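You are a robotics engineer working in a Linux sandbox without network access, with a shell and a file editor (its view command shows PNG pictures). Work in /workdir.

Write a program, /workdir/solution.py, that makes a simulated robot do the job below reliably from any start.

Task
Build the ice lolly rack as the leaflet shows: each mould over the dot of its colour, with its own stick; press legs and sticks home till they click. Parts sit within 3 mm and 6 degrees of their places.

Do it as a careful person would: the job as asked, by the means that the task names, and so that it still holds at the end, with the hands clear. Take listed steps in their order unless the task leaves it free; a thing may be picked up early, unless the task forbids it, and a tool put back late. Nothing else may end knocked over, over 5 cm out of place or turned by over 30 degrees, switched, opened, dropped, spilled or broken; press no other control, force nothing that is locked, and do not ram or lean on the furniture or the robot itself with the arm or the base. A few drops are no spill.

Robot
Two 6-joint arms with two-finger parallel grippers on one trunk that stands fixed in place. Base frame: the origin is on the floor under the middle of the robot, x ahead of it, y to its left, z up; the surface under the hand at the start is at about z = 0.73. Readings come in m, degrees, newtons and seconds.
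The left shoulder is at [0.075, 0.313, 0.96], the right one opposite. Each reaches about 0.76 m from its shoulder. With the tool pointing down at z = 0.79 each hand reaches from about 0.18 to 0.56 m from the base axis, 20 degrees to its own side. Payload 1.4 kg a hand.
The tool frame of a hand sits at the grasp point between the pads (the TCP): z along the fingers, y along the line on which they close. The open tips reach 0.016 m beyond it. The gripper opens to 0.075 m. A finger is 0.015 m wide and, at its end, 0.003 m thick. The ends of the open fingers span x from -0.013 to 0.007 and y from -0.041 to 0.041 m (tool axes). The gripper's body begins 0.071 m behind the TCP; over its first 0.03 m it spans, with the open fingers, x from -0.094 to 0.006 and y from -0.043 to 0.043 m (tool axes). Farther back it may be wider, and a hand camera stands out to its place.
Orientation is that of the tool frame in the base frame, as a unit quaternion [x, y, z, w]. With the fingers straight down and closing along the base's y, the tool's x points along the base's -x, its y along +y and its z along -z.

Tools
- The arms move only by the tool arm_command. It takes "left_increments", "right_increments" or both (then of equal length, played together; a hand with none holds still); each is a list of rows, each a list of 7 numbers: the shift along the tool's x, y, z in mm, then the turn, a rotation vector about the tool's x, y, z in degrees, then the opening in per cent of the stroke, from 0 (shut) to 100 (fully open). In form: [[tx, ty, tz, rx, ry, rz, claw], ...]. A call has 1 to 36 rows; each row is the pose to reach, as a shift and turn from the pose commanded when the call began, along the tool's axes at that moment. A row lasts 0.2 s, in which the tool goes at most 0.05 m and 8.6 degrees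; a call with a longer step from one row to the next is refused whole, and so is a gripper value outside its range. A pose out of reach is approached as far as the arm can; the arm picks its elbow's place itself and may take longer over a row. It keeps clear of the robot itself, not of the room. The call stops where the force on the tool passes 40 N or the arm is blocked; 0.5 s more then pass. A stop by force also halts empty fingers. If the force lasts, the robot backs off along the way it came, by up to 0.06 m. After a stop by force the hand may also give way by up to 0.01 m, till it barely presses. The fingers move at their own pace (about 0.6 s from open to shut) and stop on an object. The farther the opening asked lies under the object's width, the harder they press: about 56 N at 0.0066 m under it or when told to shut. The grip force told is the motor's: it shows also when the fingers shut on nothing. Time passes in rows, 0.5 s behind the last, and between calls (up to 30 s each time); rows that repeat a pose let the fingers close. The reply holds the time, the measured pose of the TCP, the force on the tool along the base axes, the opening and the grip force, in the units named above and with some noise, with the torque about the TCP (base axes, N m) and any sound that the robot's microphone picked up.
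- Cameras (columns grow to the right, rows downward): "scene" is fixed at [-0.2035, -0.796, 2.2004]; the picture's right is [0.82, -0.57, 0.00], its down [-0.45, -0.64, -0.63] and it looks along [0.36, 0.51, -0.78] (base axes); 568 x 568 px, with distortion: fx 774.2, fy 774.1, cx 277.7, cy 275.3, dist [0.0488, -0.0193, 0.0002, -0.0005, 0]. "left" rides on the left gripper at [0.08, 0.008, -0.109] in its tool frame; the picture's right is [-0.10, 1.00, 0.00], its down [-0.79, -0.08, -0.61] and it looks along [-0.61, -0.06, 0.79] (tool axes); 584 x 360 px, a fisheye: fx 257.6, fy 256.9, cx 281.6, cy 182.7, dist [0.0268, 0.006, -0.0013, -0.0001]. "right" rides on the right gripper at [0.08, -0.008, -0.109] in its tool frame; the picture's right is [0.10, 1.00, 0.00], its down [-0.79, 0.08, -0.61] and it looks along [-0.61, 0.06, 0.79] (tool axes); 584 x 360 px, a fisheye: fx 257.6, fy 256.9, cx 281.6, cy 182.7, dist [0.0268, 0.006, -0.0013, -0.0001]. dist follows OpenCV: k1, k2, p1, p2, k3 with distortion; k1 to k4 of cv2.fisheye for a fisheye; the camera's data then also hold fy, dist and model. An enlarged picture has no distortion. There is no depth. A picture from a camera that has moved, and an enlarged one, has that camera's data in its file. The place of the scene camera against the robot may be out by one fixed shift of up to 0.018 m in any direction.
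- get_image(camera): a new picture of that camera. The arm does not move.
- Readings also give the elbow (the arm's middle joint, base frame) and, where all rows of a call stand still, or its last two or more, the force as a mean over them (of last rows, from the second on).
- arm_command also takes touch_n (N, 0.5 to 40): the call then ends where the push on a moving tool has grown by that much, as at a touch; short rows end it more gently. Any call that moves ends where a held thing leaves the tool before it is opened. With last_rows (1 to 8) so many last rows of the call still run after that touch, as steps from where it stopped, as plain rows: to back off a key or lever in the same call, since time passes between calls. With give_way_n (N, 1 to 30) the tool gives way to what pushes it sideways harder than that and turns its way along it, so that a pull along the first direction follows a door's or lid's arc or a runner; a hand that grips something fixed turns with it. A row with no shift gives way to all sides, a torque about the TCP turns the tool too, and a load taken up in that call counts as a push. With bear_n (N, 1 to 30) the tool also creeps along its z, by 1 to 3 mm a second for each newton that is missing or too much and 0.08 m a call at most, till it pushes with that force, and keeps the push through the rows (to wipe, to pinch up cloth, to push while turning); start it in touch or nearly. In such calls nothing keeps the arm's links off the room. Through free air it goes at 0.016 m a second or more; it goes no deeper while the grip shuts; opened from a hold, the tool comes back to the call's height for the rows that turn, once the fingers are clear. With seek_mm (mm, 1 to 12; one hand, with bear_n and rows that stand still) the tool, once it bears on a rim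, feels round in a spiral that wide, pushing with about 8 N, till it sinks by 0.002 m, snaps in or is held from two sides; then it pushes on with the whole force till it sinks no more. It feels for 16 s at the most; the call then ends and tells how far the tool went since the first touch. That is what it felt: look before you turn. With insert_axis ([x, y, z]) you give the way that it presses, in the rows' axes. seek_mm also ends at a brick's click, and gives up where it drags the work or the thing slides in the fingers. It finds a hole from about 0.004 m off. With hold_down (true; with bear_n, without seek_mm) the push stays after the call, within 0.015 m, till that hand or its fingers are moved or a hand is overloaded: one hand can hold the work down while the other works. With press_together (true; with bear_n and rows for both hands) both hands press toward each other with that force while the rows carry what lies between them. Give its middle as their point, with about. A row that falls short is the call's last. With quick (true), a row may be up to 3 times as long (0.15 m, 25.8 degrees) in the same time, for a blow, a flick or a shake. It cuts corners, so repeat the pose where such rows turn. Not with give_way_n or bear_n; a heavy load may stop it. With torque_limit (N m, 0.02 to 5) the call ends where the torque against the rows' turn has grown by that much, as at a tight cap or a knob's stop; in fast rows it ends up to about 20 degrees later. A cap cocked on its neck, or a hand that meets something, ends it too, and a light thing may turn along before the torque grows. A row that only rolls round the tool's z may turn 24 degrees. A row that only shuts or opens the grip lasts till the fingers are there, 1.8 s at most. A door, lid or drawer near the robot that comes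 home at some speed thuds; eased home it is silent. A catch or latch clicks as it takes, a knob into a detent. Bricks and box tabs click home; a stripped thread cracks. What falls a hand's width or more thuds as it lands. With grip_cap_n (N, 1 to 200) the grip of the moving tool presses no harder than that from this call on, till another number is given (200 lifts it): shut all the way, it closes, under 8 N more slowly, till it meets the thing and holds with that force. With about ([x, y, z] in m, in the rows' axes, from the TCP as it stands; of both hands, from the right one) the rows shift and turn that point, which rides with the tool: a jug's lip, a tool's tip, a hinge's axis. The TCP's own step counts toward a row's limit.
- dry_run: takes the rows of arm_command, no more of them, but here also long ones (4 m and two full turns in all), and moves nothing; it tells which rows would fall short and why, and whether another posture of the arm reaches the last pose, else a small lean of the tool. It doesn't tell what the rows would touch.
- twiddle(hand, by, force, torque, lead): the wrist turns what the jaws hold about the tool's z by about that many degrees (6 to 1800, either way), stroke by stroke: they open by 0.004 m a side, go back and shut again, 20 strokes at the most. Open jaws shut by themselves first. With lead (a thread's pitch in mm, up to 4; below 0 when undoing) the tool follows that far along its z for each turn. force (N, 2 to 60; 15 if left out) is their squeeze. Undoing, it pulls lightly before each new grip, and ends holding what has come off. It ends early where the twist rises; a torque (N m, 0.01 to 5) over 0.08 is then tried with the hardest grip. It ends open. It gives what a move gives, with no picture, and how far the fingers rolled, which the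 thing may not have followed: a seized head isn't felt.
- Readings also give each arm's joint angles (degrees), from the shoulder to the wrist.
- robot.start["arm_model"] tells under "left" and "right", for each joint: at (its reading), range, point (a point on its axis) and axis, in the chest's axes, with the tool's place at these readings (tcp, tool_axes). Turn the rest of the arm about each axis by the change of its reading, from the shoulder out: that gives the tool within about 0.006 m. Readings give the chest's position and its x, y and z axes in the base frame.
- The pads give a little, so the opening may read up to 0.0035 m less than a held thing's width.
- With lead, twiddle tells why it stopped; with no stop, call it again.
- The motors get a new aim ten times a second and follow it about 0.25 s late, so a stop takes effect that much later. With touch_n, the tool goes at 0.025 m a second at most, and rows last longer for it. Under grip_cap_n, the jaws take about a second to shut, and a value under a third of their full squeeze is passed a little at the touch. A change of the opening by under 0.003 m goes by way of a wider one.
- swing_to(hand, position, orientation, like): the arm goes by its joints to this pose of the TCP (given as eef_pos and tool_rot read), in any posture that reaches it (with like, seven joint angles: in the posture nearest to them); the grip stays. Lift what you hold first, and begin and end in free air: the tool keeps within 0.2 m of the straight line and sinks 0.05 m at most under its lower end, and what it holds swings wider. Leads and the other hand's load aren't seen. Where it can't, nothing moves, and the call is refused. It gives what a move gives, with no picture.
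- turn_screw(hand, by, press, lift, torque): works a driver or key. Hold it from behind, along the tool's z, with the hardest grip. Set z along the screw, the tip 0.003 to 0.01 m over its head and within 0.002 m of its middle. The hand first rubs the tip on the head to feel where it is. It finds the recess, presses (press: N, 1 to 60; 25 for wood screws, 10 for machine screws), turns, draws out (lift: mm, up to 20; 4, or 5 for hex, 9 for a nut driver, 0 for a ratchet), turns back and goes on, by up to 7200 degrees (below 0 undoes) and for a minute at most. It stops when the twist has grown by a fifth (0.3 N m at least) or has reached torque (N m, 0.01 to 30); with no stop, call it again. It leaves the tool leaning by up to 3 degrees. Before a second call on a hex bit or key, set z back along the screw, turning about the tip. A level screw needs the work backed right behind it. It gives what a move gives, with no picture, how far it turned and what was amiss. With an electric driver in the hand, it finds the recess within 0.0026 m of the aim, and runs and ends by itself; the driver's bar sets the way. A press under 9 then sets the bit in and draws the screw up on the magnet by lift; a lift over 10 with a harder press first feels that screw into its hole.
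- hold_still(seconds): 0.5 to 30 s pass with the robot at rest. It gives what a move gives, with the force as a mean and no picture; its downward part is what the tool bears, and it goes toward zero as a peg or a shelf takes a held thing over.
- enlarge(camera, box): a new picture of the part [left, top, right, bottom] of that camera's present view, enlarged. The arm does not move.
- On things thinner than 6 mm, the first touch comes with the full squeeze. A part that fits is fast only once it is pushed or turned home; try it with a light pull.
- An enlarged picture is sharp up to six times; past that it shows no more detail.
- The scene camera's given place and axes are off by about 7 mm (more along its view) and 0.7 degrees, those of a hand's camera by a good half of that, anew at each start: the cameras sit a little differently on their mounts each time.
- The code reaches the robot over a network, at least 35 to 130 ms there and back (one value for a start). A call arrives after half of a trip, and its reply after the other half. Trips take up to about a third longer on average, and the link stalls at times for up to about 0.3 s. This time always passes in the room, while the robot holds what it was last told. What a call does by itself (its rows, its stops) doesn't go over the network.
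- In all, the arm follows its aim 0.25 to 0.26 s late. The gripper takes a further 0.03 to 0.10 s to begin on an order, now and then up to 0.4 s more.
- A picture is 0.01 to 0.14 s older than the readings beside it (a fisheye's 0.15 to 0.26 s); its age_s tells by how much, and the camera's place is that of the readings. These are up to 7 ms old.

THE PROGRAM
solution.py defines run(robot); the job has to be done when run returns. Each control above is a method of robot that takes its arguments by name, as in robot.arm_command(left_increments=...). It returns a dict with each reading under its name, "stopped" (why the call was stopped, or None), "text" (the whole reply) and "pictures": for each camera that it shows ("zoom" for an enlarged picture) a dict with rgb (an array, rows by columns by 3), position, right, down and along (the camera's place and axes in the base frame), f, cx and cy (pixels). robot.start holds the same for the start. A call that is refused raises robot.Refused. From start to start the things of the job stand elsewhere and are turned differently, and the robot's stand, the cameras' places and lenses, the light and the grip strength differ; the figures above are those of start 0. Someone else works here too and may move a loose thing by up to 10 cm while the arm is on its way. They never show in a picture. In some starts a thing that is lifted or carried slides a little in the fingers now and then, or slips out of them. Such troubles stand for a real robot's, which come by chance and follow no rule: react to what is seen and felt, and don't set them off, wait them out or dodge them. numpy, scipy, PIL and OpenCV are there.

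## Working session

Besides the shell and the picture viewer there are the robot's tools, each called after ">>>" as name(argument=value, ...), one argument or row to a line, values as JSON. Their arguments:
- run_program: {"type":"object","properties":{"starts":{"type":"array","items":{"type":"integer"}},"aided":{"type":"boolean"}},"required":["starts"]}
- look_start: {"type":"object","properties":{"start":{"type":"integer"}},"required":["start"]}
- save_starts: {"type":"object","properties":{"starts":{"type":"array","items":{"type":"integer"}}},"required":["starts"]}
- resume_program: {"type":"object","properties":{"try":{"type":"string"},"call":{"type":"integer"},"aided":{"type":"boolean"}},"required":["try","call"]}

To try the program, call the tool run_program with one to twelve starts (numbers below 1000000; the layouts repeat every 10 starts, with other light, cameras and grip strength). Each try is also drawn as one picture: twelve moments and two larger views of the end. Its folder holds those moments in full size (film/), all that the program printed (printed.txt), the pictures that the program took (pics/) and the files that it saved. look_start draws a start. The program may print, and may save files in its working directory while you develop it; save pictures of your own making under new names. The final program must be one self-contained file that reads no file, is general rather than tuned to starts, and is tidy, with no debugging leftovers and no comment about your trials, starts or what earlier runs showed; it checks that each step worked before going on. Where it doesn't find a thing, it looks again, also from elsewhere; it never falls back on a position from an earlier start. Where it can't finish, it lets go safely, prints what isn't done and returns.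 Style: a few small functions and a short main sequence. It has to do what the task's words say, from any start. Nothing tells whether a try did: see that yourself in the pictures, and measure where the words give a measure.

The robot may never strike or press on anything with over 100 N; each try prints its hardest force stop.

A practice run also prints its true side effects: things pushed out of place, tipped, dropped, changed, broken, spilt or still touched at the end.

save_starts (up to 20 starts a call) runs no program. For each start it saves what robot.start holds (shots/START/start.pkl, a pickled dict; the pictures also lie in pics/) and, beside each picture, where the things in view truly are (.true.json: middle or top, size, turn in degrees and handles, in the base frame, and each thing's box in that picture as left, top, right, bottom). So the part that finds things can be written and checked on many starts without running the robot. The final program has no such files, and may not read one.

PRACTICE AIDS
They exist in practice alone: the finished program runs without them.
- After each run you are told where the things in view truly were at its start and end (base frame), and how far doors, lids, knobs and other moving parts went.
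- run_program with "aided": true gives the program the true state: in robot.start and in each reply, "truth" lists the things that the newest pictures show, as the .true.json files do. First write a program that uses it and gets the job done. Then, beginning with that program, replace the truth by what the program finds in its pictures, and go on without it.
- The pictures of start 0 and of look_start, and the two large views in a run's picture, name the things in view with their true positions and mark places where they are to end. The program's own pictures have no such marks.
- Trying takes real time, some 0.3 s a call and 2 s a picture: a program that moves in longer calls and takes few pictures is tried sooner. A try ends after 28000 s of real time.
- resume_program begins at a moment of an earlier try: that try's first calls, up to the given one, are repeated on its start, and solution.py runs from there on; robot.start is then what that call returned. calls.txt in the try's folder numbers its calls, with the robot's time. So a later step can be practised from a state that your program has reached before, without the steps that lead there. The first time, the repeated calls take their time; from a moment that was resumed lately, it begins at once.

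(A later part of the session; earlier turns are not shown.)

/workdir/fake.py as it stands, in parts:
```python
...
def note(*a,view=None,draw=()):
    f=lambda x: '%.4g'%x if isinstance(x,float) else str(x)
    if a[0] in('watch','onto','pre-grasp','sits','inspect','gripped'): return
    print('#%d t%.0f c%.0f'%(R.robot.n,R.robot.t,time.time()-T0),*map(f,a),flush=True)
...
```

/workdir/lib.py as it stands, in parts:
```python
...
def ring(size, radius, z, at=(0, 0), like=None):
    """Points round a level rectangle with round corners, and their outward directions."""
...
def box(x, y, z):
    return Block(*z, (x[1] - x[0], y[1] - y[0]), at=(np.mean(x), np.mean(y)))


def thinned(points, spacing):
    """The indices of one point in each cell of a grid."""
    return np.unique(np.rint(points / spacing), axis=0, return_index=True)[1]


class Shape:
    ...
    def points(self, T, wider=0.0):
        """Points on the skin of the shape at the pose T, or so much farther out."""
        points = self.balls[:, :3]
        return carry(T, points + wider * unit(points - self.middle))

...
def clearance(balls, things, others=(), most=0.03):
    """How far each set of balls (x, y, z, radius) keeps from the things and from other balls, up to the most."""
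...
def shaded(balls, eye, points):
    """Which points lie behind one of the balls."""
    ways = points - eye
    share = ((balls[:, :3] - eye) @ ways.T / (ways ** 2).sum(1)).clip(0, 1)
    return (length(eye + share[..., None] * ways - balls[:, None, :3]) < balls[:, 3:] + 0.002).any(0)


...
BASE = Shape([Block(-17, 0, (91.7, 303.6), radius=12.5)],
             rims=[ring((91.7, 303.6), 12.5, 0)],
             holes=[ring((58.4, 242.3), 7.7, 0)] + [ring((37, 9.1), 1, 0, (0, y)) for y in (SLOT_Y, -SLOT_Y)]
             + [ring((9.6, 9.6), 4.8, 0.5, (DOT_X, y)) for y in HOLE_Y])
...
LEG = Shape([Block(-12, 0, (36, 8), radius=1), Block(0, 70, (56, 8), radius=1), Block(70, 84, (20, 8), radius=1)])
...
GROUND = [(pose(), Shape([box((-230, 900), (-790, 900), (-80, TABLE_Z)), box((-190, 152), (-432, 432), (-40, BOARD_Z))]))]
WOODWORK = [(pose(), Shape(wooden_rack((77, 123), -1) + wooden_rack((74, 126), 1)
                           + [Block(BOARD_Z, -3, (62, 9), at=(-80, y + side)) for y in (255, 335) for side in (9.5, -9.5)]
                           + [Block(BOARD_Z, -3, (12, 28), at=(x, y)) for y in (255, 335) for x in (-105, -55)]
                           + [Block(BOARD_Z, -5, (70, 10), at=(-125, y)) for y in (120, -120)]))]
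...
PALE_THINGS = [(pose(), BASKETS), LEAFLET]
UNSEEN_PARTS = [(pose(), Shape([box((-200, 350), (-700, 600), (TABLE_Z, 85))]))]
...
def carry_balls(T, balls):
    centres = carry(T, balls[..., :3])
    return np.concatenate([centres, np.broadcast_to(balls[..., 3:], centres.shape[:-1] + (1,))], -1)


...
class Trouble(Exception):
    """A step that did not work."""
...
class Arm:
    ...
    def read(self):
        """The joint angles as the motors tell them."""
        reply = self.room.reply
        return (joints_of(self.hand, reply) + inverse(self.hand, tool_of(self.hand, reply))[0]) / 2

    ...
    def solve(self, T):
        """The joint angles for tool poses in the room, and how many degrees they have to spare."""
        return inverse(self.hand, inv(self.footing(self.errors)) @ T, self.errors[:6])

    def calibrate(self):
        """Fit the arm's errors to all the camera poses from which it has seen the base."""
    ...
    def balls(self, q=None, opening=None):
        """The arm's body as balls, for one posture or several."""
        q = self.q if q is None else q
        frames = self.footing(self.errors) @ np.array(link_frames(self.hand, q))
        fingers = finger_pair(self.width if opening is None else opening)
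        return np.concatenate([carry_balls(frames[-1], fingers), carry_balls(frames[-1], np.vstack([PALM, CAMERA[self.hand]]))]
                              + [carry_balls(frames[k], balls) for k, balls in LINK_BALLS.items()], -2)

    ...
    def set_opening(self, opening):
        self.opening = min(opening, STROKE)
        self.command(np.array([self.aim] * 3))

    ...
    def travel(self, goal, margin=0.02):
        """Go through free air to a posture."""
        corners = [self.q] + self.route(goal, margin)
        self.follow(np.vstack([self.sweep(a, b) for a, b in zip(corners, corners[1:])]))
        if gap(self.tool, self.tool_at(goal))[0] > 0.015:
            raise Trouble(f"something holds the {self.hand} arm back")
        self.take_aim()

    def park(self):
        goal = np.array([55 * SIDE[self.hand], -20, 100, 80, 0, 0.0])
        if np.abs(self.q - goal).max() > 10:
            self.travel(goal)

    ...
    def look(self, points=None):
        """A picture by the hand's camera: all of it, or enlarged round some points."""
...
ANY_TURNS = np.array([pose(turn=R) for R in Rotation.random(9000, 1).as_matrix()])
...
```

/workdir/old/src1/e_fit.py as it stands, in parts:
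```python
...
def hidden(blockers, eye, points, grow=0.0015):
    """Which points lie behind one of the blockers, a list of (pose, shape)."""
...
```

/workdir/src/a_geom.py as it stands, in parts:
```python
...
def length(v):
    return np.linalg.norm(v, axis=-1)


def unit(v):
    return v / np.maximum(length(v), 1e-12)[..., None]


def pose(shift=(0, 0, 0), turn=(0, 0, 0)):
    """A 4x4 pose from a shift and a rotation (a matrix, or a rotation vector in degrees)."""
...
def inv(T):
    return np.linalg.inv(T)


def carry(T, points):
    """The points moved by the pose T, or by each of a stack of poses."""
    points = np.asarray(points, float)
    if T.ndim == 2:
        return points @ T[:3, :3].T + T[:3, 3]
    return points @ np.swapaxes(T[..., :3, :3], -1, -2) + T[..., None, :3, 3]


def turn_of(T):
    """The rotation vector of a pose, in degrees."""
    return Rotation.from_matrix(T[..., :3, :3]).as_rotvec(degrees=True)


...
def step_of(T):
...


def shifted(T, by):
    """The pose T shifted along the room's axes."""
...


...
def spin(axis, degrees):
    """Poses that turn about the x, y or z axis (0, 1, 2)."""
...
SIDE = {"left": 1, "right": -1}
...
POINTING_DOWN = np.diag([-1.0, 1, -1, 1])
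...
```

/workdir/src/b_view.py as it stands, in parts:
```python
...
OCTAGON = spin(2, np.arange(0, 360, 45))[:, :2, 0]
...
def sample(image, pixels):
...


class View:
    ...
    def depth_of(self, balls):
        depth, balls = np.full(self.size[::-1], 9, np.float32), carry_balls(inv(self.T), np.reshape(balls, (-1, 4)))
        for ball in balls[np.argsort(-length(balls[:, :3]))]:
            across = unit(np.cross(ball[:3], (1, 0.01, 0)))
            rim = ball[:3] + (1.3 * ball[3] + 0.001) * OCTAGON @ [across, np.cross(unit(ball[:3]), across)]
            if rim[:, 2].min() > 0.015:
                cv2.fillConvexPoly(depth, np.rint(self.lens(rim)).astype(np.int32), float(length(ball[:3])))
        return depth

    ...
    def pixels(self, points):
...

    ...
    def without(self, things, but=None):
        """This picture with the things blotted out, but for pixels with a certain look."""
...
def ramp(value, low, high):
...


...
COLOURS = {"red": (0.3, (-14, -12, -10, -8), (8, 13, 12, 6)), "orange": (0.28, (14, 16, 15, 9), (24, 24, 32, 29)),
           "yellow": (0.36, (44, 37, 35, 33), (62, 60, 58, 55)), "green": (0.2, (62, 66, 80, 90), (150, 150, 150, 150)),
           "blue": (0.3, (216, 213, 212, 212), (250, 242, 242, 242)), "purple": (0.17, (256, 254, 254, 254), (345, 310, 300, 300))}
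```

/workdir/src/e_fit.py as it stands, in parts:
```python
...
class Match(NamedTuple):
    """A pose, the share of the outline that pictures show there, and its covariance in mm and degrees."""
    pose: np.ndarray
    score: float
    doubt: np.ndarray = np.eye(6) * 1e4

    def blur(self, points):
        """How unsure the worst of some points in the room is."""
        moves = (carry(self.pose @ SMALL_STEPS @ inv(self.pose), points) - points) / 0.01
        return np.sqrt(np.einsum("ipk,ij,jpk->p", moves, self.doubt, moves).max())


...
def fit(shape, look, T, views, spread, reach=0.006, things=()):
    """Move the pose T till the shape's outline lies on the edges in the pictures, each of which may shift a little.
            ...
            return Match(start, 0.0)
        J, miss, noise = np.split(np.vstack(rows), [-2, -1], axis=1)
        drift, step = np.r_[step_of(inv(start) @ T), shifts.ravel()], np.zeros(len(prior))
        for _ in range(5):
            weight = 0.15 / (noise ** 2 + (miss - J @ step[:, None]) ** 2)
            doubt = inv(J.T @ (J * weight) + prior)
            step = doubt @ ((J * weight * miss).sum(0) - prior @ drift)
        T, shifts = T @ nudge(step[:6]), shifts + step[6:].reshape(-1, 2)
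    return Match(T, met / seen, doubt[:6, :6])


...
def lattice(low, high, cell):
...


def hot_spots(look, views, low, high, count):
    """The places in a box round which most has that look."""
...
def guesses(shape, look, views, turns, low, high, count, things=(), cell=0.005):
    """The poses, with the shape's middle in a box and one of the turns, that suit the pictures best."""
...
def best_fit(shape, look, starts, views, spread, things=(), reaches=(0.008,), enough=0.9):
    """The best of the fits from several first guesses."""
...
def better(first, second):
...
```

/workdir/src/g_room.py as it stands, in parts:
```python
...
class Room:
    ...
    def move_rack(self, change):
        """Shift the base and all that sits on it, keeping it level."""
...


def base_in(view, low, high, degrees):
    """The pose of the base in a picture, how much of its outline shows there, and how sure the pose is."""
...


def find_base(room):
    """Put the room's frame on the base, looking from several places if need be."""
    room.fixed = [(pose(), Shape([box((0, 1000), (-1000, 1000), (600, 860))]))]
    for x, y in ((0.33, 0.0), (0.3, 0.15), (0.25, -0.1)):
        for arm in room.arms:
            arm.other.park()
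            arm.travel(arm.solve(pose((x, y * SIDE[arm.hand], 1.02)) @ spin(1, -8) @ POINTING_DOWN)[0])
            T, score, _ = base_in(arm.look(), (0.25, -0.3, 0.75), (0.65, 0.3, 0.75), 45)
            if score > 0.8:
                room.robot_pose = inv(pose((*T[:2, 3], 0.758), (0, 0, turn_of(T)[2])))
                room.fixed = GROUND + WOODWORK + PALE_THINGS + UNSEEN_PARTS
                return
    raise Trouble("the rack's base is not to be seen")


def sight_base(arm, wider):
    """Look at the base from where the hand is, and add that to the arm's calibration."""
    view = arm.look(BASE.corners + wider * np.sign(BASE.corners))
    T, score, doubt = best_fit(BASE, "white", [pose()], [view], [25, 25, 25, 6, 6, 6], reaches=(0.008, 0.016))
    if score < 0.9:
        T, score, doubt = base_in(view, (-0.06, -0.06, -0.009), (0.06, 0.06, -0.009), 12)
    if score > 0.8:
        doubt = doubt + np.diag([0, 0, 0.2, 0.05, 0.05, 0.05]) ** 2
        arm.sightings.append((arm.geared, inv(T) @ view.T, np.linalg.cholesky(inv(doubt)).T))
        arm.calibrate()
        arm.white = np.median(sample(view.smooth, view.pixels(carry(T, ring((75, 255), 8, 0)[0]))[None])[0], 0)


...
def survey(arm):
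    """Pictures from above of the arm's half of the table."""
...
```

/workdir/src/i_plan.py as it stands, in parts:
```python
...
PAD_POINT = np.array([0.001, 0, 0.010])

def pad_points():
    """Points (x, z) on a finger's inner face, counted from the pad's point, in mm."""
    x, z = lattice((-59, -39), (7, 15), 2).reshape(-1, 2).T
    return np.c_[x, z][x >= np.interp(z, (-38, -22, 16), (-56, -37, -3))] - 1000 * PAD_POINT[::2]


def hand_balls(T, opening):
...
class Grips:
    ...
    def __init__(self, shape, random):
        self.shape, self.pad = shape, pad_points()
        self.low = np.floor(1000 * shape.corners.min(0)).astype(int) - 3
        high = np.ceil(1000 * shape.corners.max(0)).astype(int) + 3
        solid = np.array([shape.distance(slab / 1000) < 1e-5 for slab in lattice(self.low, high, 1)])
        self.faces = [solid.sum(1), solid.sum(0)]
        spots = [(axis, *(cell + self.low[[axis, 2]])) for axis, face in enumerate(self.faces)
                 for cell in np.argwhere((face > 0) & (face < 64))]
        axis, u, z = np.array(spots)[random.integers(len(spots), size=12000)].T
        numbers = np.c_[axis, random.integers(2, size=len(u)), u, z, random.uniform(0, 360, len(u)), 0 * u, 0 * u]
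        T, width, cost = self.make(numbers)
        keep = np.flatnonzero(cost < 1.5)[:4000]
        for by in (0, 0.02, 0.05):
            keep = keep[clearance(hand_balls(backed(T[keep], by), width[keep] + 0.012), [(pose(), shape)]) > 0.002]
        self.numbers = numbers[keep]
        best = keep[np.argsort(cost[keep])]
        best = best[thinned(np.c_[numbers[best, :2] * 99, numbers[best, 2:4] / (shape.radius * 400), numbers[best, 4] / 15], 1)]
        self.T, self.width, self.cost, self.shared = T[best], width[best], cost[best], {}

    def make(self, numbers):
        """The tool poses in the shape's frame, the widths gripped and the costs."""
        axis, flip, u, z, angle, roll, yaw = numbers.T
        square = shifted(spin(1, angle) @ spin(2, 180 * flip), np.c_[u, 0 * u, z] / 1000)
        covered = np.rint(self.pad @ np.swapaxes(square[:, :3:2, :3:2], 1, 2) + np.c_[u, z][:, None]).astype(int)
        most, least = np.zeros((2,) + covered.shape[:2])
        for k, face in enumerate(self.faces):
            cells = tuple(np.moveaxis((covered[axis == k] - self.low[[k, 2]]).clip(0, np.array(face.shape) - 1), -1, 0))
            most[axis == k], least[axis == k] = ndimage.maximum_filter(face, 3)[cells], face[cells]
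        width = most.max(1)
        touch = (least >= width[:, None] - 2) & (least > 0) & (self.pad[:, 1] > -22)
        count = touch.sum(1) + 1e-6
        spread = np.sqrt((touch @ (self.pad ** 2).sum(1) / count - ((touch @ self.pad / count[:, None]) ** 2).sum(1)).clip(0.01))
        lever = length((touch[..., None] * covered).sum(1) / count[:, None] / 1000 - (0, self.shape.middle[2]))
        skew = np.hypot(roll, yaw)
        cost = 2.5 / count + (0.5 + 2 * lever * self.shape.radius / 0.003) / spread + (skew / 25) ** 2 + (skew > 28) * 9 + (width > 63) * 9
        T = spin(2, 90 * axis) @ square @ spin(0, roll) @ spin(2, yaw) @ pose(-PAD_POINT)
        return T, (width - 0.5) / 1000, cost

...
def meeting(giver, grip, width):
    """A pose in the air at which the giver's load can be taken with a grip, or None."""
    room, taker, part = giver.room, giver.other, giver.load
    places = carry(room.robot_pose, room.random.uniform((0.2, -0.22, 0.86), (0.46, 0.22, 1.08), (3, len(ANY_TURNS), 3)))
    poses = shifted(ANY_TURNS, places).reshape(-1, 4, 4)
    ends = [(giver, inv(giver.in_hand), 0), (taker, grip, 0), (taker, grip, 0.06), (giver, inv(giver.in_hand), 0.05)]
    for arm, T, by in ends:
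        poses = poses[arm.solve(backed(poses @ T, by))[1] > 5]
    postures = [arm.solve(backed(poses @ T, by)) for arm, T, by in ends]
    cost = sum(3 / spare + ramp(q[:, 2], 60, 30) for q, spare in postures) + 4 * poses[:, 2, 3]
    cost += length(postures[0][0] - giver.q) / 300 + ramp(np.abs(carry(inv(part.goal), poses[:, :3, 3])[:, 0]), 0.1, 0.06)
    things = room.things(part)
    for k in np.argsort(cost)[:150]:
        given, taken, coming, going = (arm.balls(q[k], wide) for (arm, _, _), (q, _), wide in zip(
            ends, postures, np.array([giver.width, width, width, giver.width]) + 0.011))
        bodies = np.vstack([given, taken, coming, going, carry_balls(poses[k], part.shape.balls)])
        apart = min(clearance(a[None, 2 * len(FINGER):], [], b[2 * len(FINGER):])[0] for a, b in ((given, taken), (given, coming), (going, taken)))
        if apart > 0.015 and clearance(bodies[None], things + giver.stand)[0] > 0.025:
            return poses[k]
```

View /workdir/start0/pics/000_scene.png

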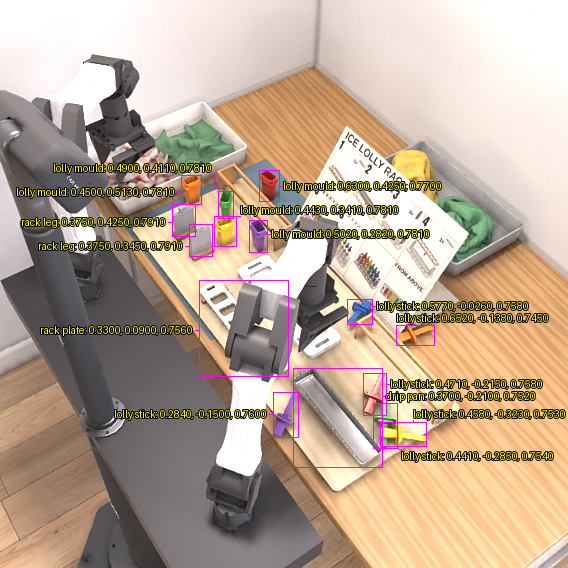

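```bash
cd /workdir && python3 - <<'E'
import re
def sub(f,a,b,n=1):
    s=open(f).read(); assert s.count(a)>=1,(f,a); open(f,'w').write(s.replace(a,b) if n==0 else s.replace(a,b,n))
# --- view mask
sub('src/b_view.py','(1.3 * ball[3] + 0.001) * OCTAGON','(1.3 * ball[3] + 0.002) * OCTAGON')
sub('src/b_view.py','float(length(ball[:3])))','float(length(ball[:3]) - 0.015))')
# --- Match carries the shifts
sub('src/e_fit.py','''    """A pose, the share of the outline that pictures show there, and its covariance in mm and degrees."""
    pose: np.ndarray
    score: float
    doubt: np.ndarray = np.eye(6) * 1e4
''','''    """A pose, the share of the outline that pictures show there, its covariance in mm and degrees, and the pictures' shifts."""
    pose: np.ndarray
    score: float
    doubt: np.ndarray = np.eye(6) * 1e4
    shifts: np.ndarray = ()
''')
sub('src/e_fit.py','return Match(T, met / seen, doubt[:6, :6])','return Match(T, met / seen, doubt[:6, :6], shifts)')
sub('src/g_room.py','''    for x, y in ((0.33, 0.0), (0.3, 0.15), (0.25, -0.1)):
        for arm in room.arms:
            arm.other.park()
            arm.travel(arm.solve(pose((x, y * SIDE[arm.hand], 1.02)) @ spin(1, -8) @ POINTING_DOWN)[0])
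            T, score, _ = base_in(arm.look(), (0.25, -0.3, 0.75), (0.65, 0.3, 0.75), 45)
            if score > 0.8:
                room.robot_pose = inv(pose((*T[:2, 3], 0.758), (0, 0, turn_of(T)[2])))
                room.fixed = GROUND + WOODWORK + PALE_THINGS + UNSEEN_PARTS
                return
''','''    for x, y in ((0.33, 0.0), (0.3, 0.15), (0.38, 0.07)):
        for arm in room.arms:
            with contextlib.suppress(NoWay):
                arm.other.park()
                arm.travel(arm.solve(pose((x, y * SIDE[arm.hand], 1.02)) @ spin(1, -20) @ POINTING_DOWN)[0])
                T, score, *_ = base_in(arm.look(), (0.25, -0.3, 0.75), (0.65, 0.3, 0.75), 45)
                note("find base", score)
                if score > 0.7:
                    room.robot_pose = inv(pose((*T[:2, 3], 0.758), (0, 0, turn_of(T)[2])))
                    room.fixed = GROUND + WOODWORK + PALE_THINGS + UNSEEN_PARTS
                    return
''')
sub('src/g_room.py','''    T, score, doubt = best_fit(BASE, "white", [pose()], [view], [25, 25, 25, 6, 6, 6], reaches=(0.008, 0.016))
    if score < 0.9:
        T, score, doubt = base_in(view, (-0.06, -0.06, -0.009), (0.06, 0.06, -0.009), 12)
    if score > 0.8:
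        doubt = doubt + np.diag([0, 0, 0.2, 0.05, 0.05, 0.05]) ** 2
        arm.sightings.append((arm.geared, inv(T) @ view.T, np.linalg.cholesky(inv(doubt)).T))
        arm.calibrate()
        arm.white = np.median(sample(view.smooth, view.pixels(carry(T, ring((75, 255), 8, 0)[0]))[None])[0], 0)
''','''    match = best_fit(BASE, "white", [pose()], [view], [25, 25, 25, 6, 6, 6], reaches=(0.008, 0.016))
    if match.score < 0.9:
        match = better(match, base_in(view, (-0.06, -0.06, -0.009), (0.06, 0.06, -0.009), 12))
    note("sight", arm.hand, match.score, step_of(match.pose))
    if match.score > 0.75:
        doubt = match.doubt + np.diag([0, 0, 0.2, 0.05, 0.05, 0.05]) ** 2
        arm.sightings.append((arm.geared, inv(match.pose) @ view.T, np.linalg.cholesky(inv(doubt)).T))
        arm.calibrate()
        arm.white = np.median(sample(view.smooth, view.pixels(carry(match.pose, ring((75, 255), 8, 0)[0]))[None])[0], 0)
''')
E
cat > src/h_find.py <<'E'


# ---------------------------------------------------------------- finding the parts

def attitudes(tilts, rolls, step):
    return np.array([spin(2, yaw) @ spin(0, tilt) @ spin(2, roll) for tilt in tilts
                     for roll in (rolls if tilt % 180 else [0]) for yaw in range(0, 360 if tilt % 180 else 180, step)])


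LYING_FLAT = attitudes([0], [0], 3)
ANY_WAY_UP = attitudes((0, 18, 65, 85, 104, 122, 180), (0, 45, 90, 135), 15)
TABLE_LOW, TABLE_HIGH = np.array([-0.21, -0.74, -0.022]), np.array([0.32, 0.475, 0.04])


def showing(views, point, within=0.6):
    """The pictures that have a point in them, nearest first."""
    views = [view for view in views if (np.abs(view.pixels(point) / view.size - 0.5) < 0.55).all()
             and length(point - view.T[:3, 3]) < within]
    return sorted(views, key=lambda view: length(point - view.T[:3, 3]))


def recognise(room, part, views, low=TABLE_LOW, high=TABLE_HIGH):
    """The best match for a part that rests on something inside a box."""
    shape, things, best = part.shape, room.things(part), Match(None, 0.0)
    alike = [(other.pose, other.shape) for other in room.parts if other is not part and other.pose is not None
             and (other.look == part.look or part.look not in COLOURS)] + ([] if part.look in COLOURS else PALE_THINGS)
    blotted = [view.without(alike).without(things[len(GROUND):], part.look) for view in views]
    for spot in [None] if shape.rim else hot_spots(part.look, blotted, low, high, 6):
        if shape.rim:
            starts = guesses(shape, part.look, blotted, LYING_FLAT, (*low[:2], -0.017), (*high[:2], -0.003), 6, things, 0.007)
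        else:
            starts = guesses(shape, part.look, showing(blotted, spot), ANY_WAY_UP, spot - 0.03, spot + 0.03, 9, things)
        for T in starts:
            match = fit(shape, part.look, T, showing(views, carry(T, shape.middle))[:7], [10, 10, 10, 12, 12, 12], 0.008, things)
            hover = clearance(carry_balls(match.pose[None], shape.balls), things)[0]
            best = better(best, match._replace(score=match.score * ramp(abs(hover), 0.02, 0.006)))
        if best.score > 0.62:
            break
    return best


def refit(room, part, views, spread):
    """The best match near the pose that the part is thought to have. A leg may be the other way up."""
    match = fit(part.shape, part.look, part.pose, views, [spread] * 6, 0.006, room.things(part))
    if part.shape is LEG:
        flipped = fit(LEG, part.look, match.pose @ pose((0, 0, 0.07), (180, 0, 0)), views, [spread] * 6, 0.006, room.things(part))
        return flipped if flipped.score > match.score + 0.05 else match
    return match


def find_parts(room, views, high=TABLE_HIGH):
    """Find in pictures of the whole table each loose part that is not where it was."""
    loose = sorted((part for part in room.parts if not part.done), key=lambda part: (part.look not in COLOURS, -part.shape.radius))
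    for part in loose:
        if part.pose is not None and refit(room, part, showing(views, carry(part.pose, part.shape.middle))[:7], 4).score < 0.45:
            part.pose, part.score = None, 0.0
    for least in (0.45, 0.25):
        for part in loose:
            if part.score < 0.65:
                T, part.score, *_ = recognise(room, part, views, high=high)
                part.pose = T if part.score > least else None


def widened(points, by):
    return points + by * unit(points - points.mean(0))


def close_views(arm, points, but=None, margin=0.02, steepness=0.5, taken=()):
    """Enlarged pictures of some points, one by one, from directions that differ from each other and from those taken."""
    middle, things, other = (points.min(0) + points.max(0)) / 2, arm.room.things(but), arm.other.balls()
    size = length(points - middle).max()
    lookouts = arm.lookouts(middle, (0.15 + 0.6 * size, 0.27 + 0.6 * size), margin, steepness, max(0.6 - 3 * size, 0))
    q, eyes = (column[:200] for column in lookouts)
    sights, marks = unit(eyes - middle), points[thinned(points, size / 3)] + 0.003 * Z
    cost = np.array([4 * (hidden(things, eye, marks, 0) | shaded(other, eye, marks)).mean() for eye in eyes])
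    cost += 3 * (sights[:, 2] - 0.72) ** 2 + 3 * length(eyes - middle)
    used = [unit(view.T[:3, 3] - middle) for view in taken]
    for _ in range(8 if len(q) else 0):
        k = np.argmin(cost + length(q - arm.q) / 300 + sum(2 * (sights @ sight) ** 4 for sight in used))
        cost[k] += 3
        with contextlib.suppress(NoWay):
            arm.travel(q[k])
            used.append(sights[k])
            yield arm.look(widened(points, 0.015))


def nearer_arm(room, point):
    """The arm on the side of a point, with the other one out of its way and its fingers out of its sight."""
    arm = room.arms[int(carry(inv(room.robot_pose), point)[1] < 0)]
    arm.other.park()
    if arm.opening > 0.03:
        arm.set_opening(0.02)
    return arm


def inspect(room, part):
    """Look at a part from close by, and round there if it isn't where it was. Tells if it was found."""
    shape, middle = part.shape, carry(part.pose, part.shape.middle)
    arm = nearer_arm(room, middle)
    views = list(islice(close_views(arm, shape.points(part.pose), part), 2))
    match = refit(room, part, views, 7)
    note("inspect", match.score, step_of(inv(part.pose) @ match.pose), view=views[0] if views else None, draw=[(match.pose, shape)])
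    for reach, enough in ((0.02, 0.75), (0.13, 0.55)):
        if match.score < enough and views:
            if reach > 0.1:
                views += islice(close_views(arm, middle + 0.11 * np.c_[OCTAGON, np.zeros(8)], part), 3)
            low, high = np.maximum(middle - reach, TABLE_LOW), middle + (reach, reach, 0.03)
            match = better(match, recognise(room, part, views, low, high))
            note("inspect wider", reach, match.score, view=views[-1], draw=[(match.pose, shape)])
    part.pose, part.score = match[:2] if match.score > 0.5 else (None, 0.0)
    return part.pose is not None


def locate(room, part):
    """Make sure where a loose part is, looking over the whole table if need be."""
    if part.pose is None or not inspect(room, part):
        find_parts(room, survey(room.arms[0]) + survey(room.arms[1]), TABLE_HIGH + 0.07 * Z)
        if part.pose is None or not inspect(room, part):
            raise Trouble(f"the {part.name} is not to be seen")


def find_rack(arm):
    """Look for the rack round the place where it was."""
    room, base = arm.room, arm.room.parts[0]
    views = list(islice(close_views(arm, BASE.points(base.pose, 0.08), base, steepness=0.7), 3))
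    middle, reach, best = carry(base.pose, BASE.middle), (0.11, 0.11, 0), Match(None, 0.0)
    turns = spin(2, turn_of(base.pose)[2] + np.arange(-45, 46, 3))
    for T in [base.pose] + guesses(BASE, "white", views, turns, middle - reach, middle + reach, 12) if views else []:
        on_it = [(T @ part.seat, part.shape) for part in room.parts[1:] if part.done]
        best = better(best, fit(BASE, "white", T, views, [20, 20, 1, 0.2, 0.2, 6], 0.012, on_it))
    note("find rack", best.score, view=views[0] if views else None, draw=[(best.pose, BASE)] if best.score else [])
    if best.score > 0.5:
        room.move_rack(best.pose @ inv(base.pose))


def sight_seat(room, onto, views):
    """Measure where a part of the rack is, and shift the pictures so that they agree on it. Tells if it is there."""
    starts = [onto.pose @ pose((x, y, 0)) for x, y in [(0, 0), *(0.009 * OCTAGON)]]
    spread = [4, 4, 1, 0.05, 0.05, 0.5 if onto.shape.rim else 0.05]
    match = best_fit(onto.shape, onto.look, starts, views, spread, room.things(onto), (0.006,), 0.6)
    for view in views: note("onto", match.score, step_of(inv(onto.pose) @ match.pose), np.ravel(match.shifts), view=view, draw=[(match.pose, onto.shape)])
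    if match.score > 0.4:
        room.move_rack(match.pose @ inv(onto.pose))
        for view, shift in zip(views, match.shifts):
            view.centre = view.centre + shift
    return match.score > 0.4
E
python3 - <<'E'
def sub(f,a,b,n=1):
    s=open(f).read(); assert s.count(a)>=1,(f,a); open(f,'w').write(s.replace(a,b) if n==0 else s.replace(a,b,n))
f='/workdir/src/i_plan.py'
sub(f,'''def pad_points():
    """Points (x, z) on a finger's inner face, counted from the pad's point, in mm."""
    x, z = lattice((-59, -39), (7, 15), 2).reshape(-1, 2).T
    return np.c_[x, z][x >= np.interp(z, (-38, -22, 16), (-56, -37, -3))] - 1000 * PAD_POINT[::2]
''','''def pad_points():
    """Points (x, z) on a finger's inner face, counted from the pad's point in mm, and which of them are sure to hold."""
    x, z = lattice((-59, -39), (7, 15), 2).reshape(-1, 2).T
    inside = x - np.interp(z, (-38, -22, 16), (-56, -37, -3))
    return (np.c_[x, z] - 1000 * PAD_POINT[::2])[inside >= 0], ((inside >= 2) & (x <= 5) & (z <= 13) & (z > -12))[inside >= 0]
''')
sub(f,'self.shape, self.pad = shape, pad_points()','self.shape, (self.pad, self.firm) = shape, pad_points()')
sub(f,'& (least > 0) & (self.pad[:, 1] > -22)','& (least > 0) & self.firm')
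sub(f,'''    poses = shifted(ANY_TURNS, places).reshape(-1, 4, 4)
''','''    poses = shifted(ANY_TURNS, places)[places[..., 0] > -0.15]
''')
E
sed -n '/^def meeting/,$p' src/i_plan.py | head -12
```

```text
def meeting(giver, grip, width):
    """A pose in the air at which the giver's load can be taken with a grip, or None."""
    room, taker, part = giver.room, giver.other, giver.load
    places = carry(room.robot_pose, room.random.uniform((0.2, -0.22, 0.86), (0.46, 0.22, 1.08), (3, len(ANY_TURNS), 3)))
    poses = shifted(ANY_TURNS, places)[places[..., 0] > -0.15]
    ends = [(giver, inv(giver.in_hand), 0), (taker, grip, 0), (taker, grip, 0.06), (giver, inv(giver.in_hand), 0.05)]
    for arm, T, by in ends:
        poses = poses[arm.solve(backed(poses @ T, by))[1] > 5]
    postures = [arm.solve(backed(poses @ T, by)) for arm, T, by in ends]
    cost = sum(3 / spare + ramp(q[:, 2], 60, 30) for q, spare in postures) + 4 * poses[:, 2, 3]
    cost += length(postures[0][0] - giver.q) / 300 + ramp(np.abs(carry(inv(part.goal), poses[:, :3, 3])[:, 0]), 0.1, 0.06)
    things = room.things(part)
```

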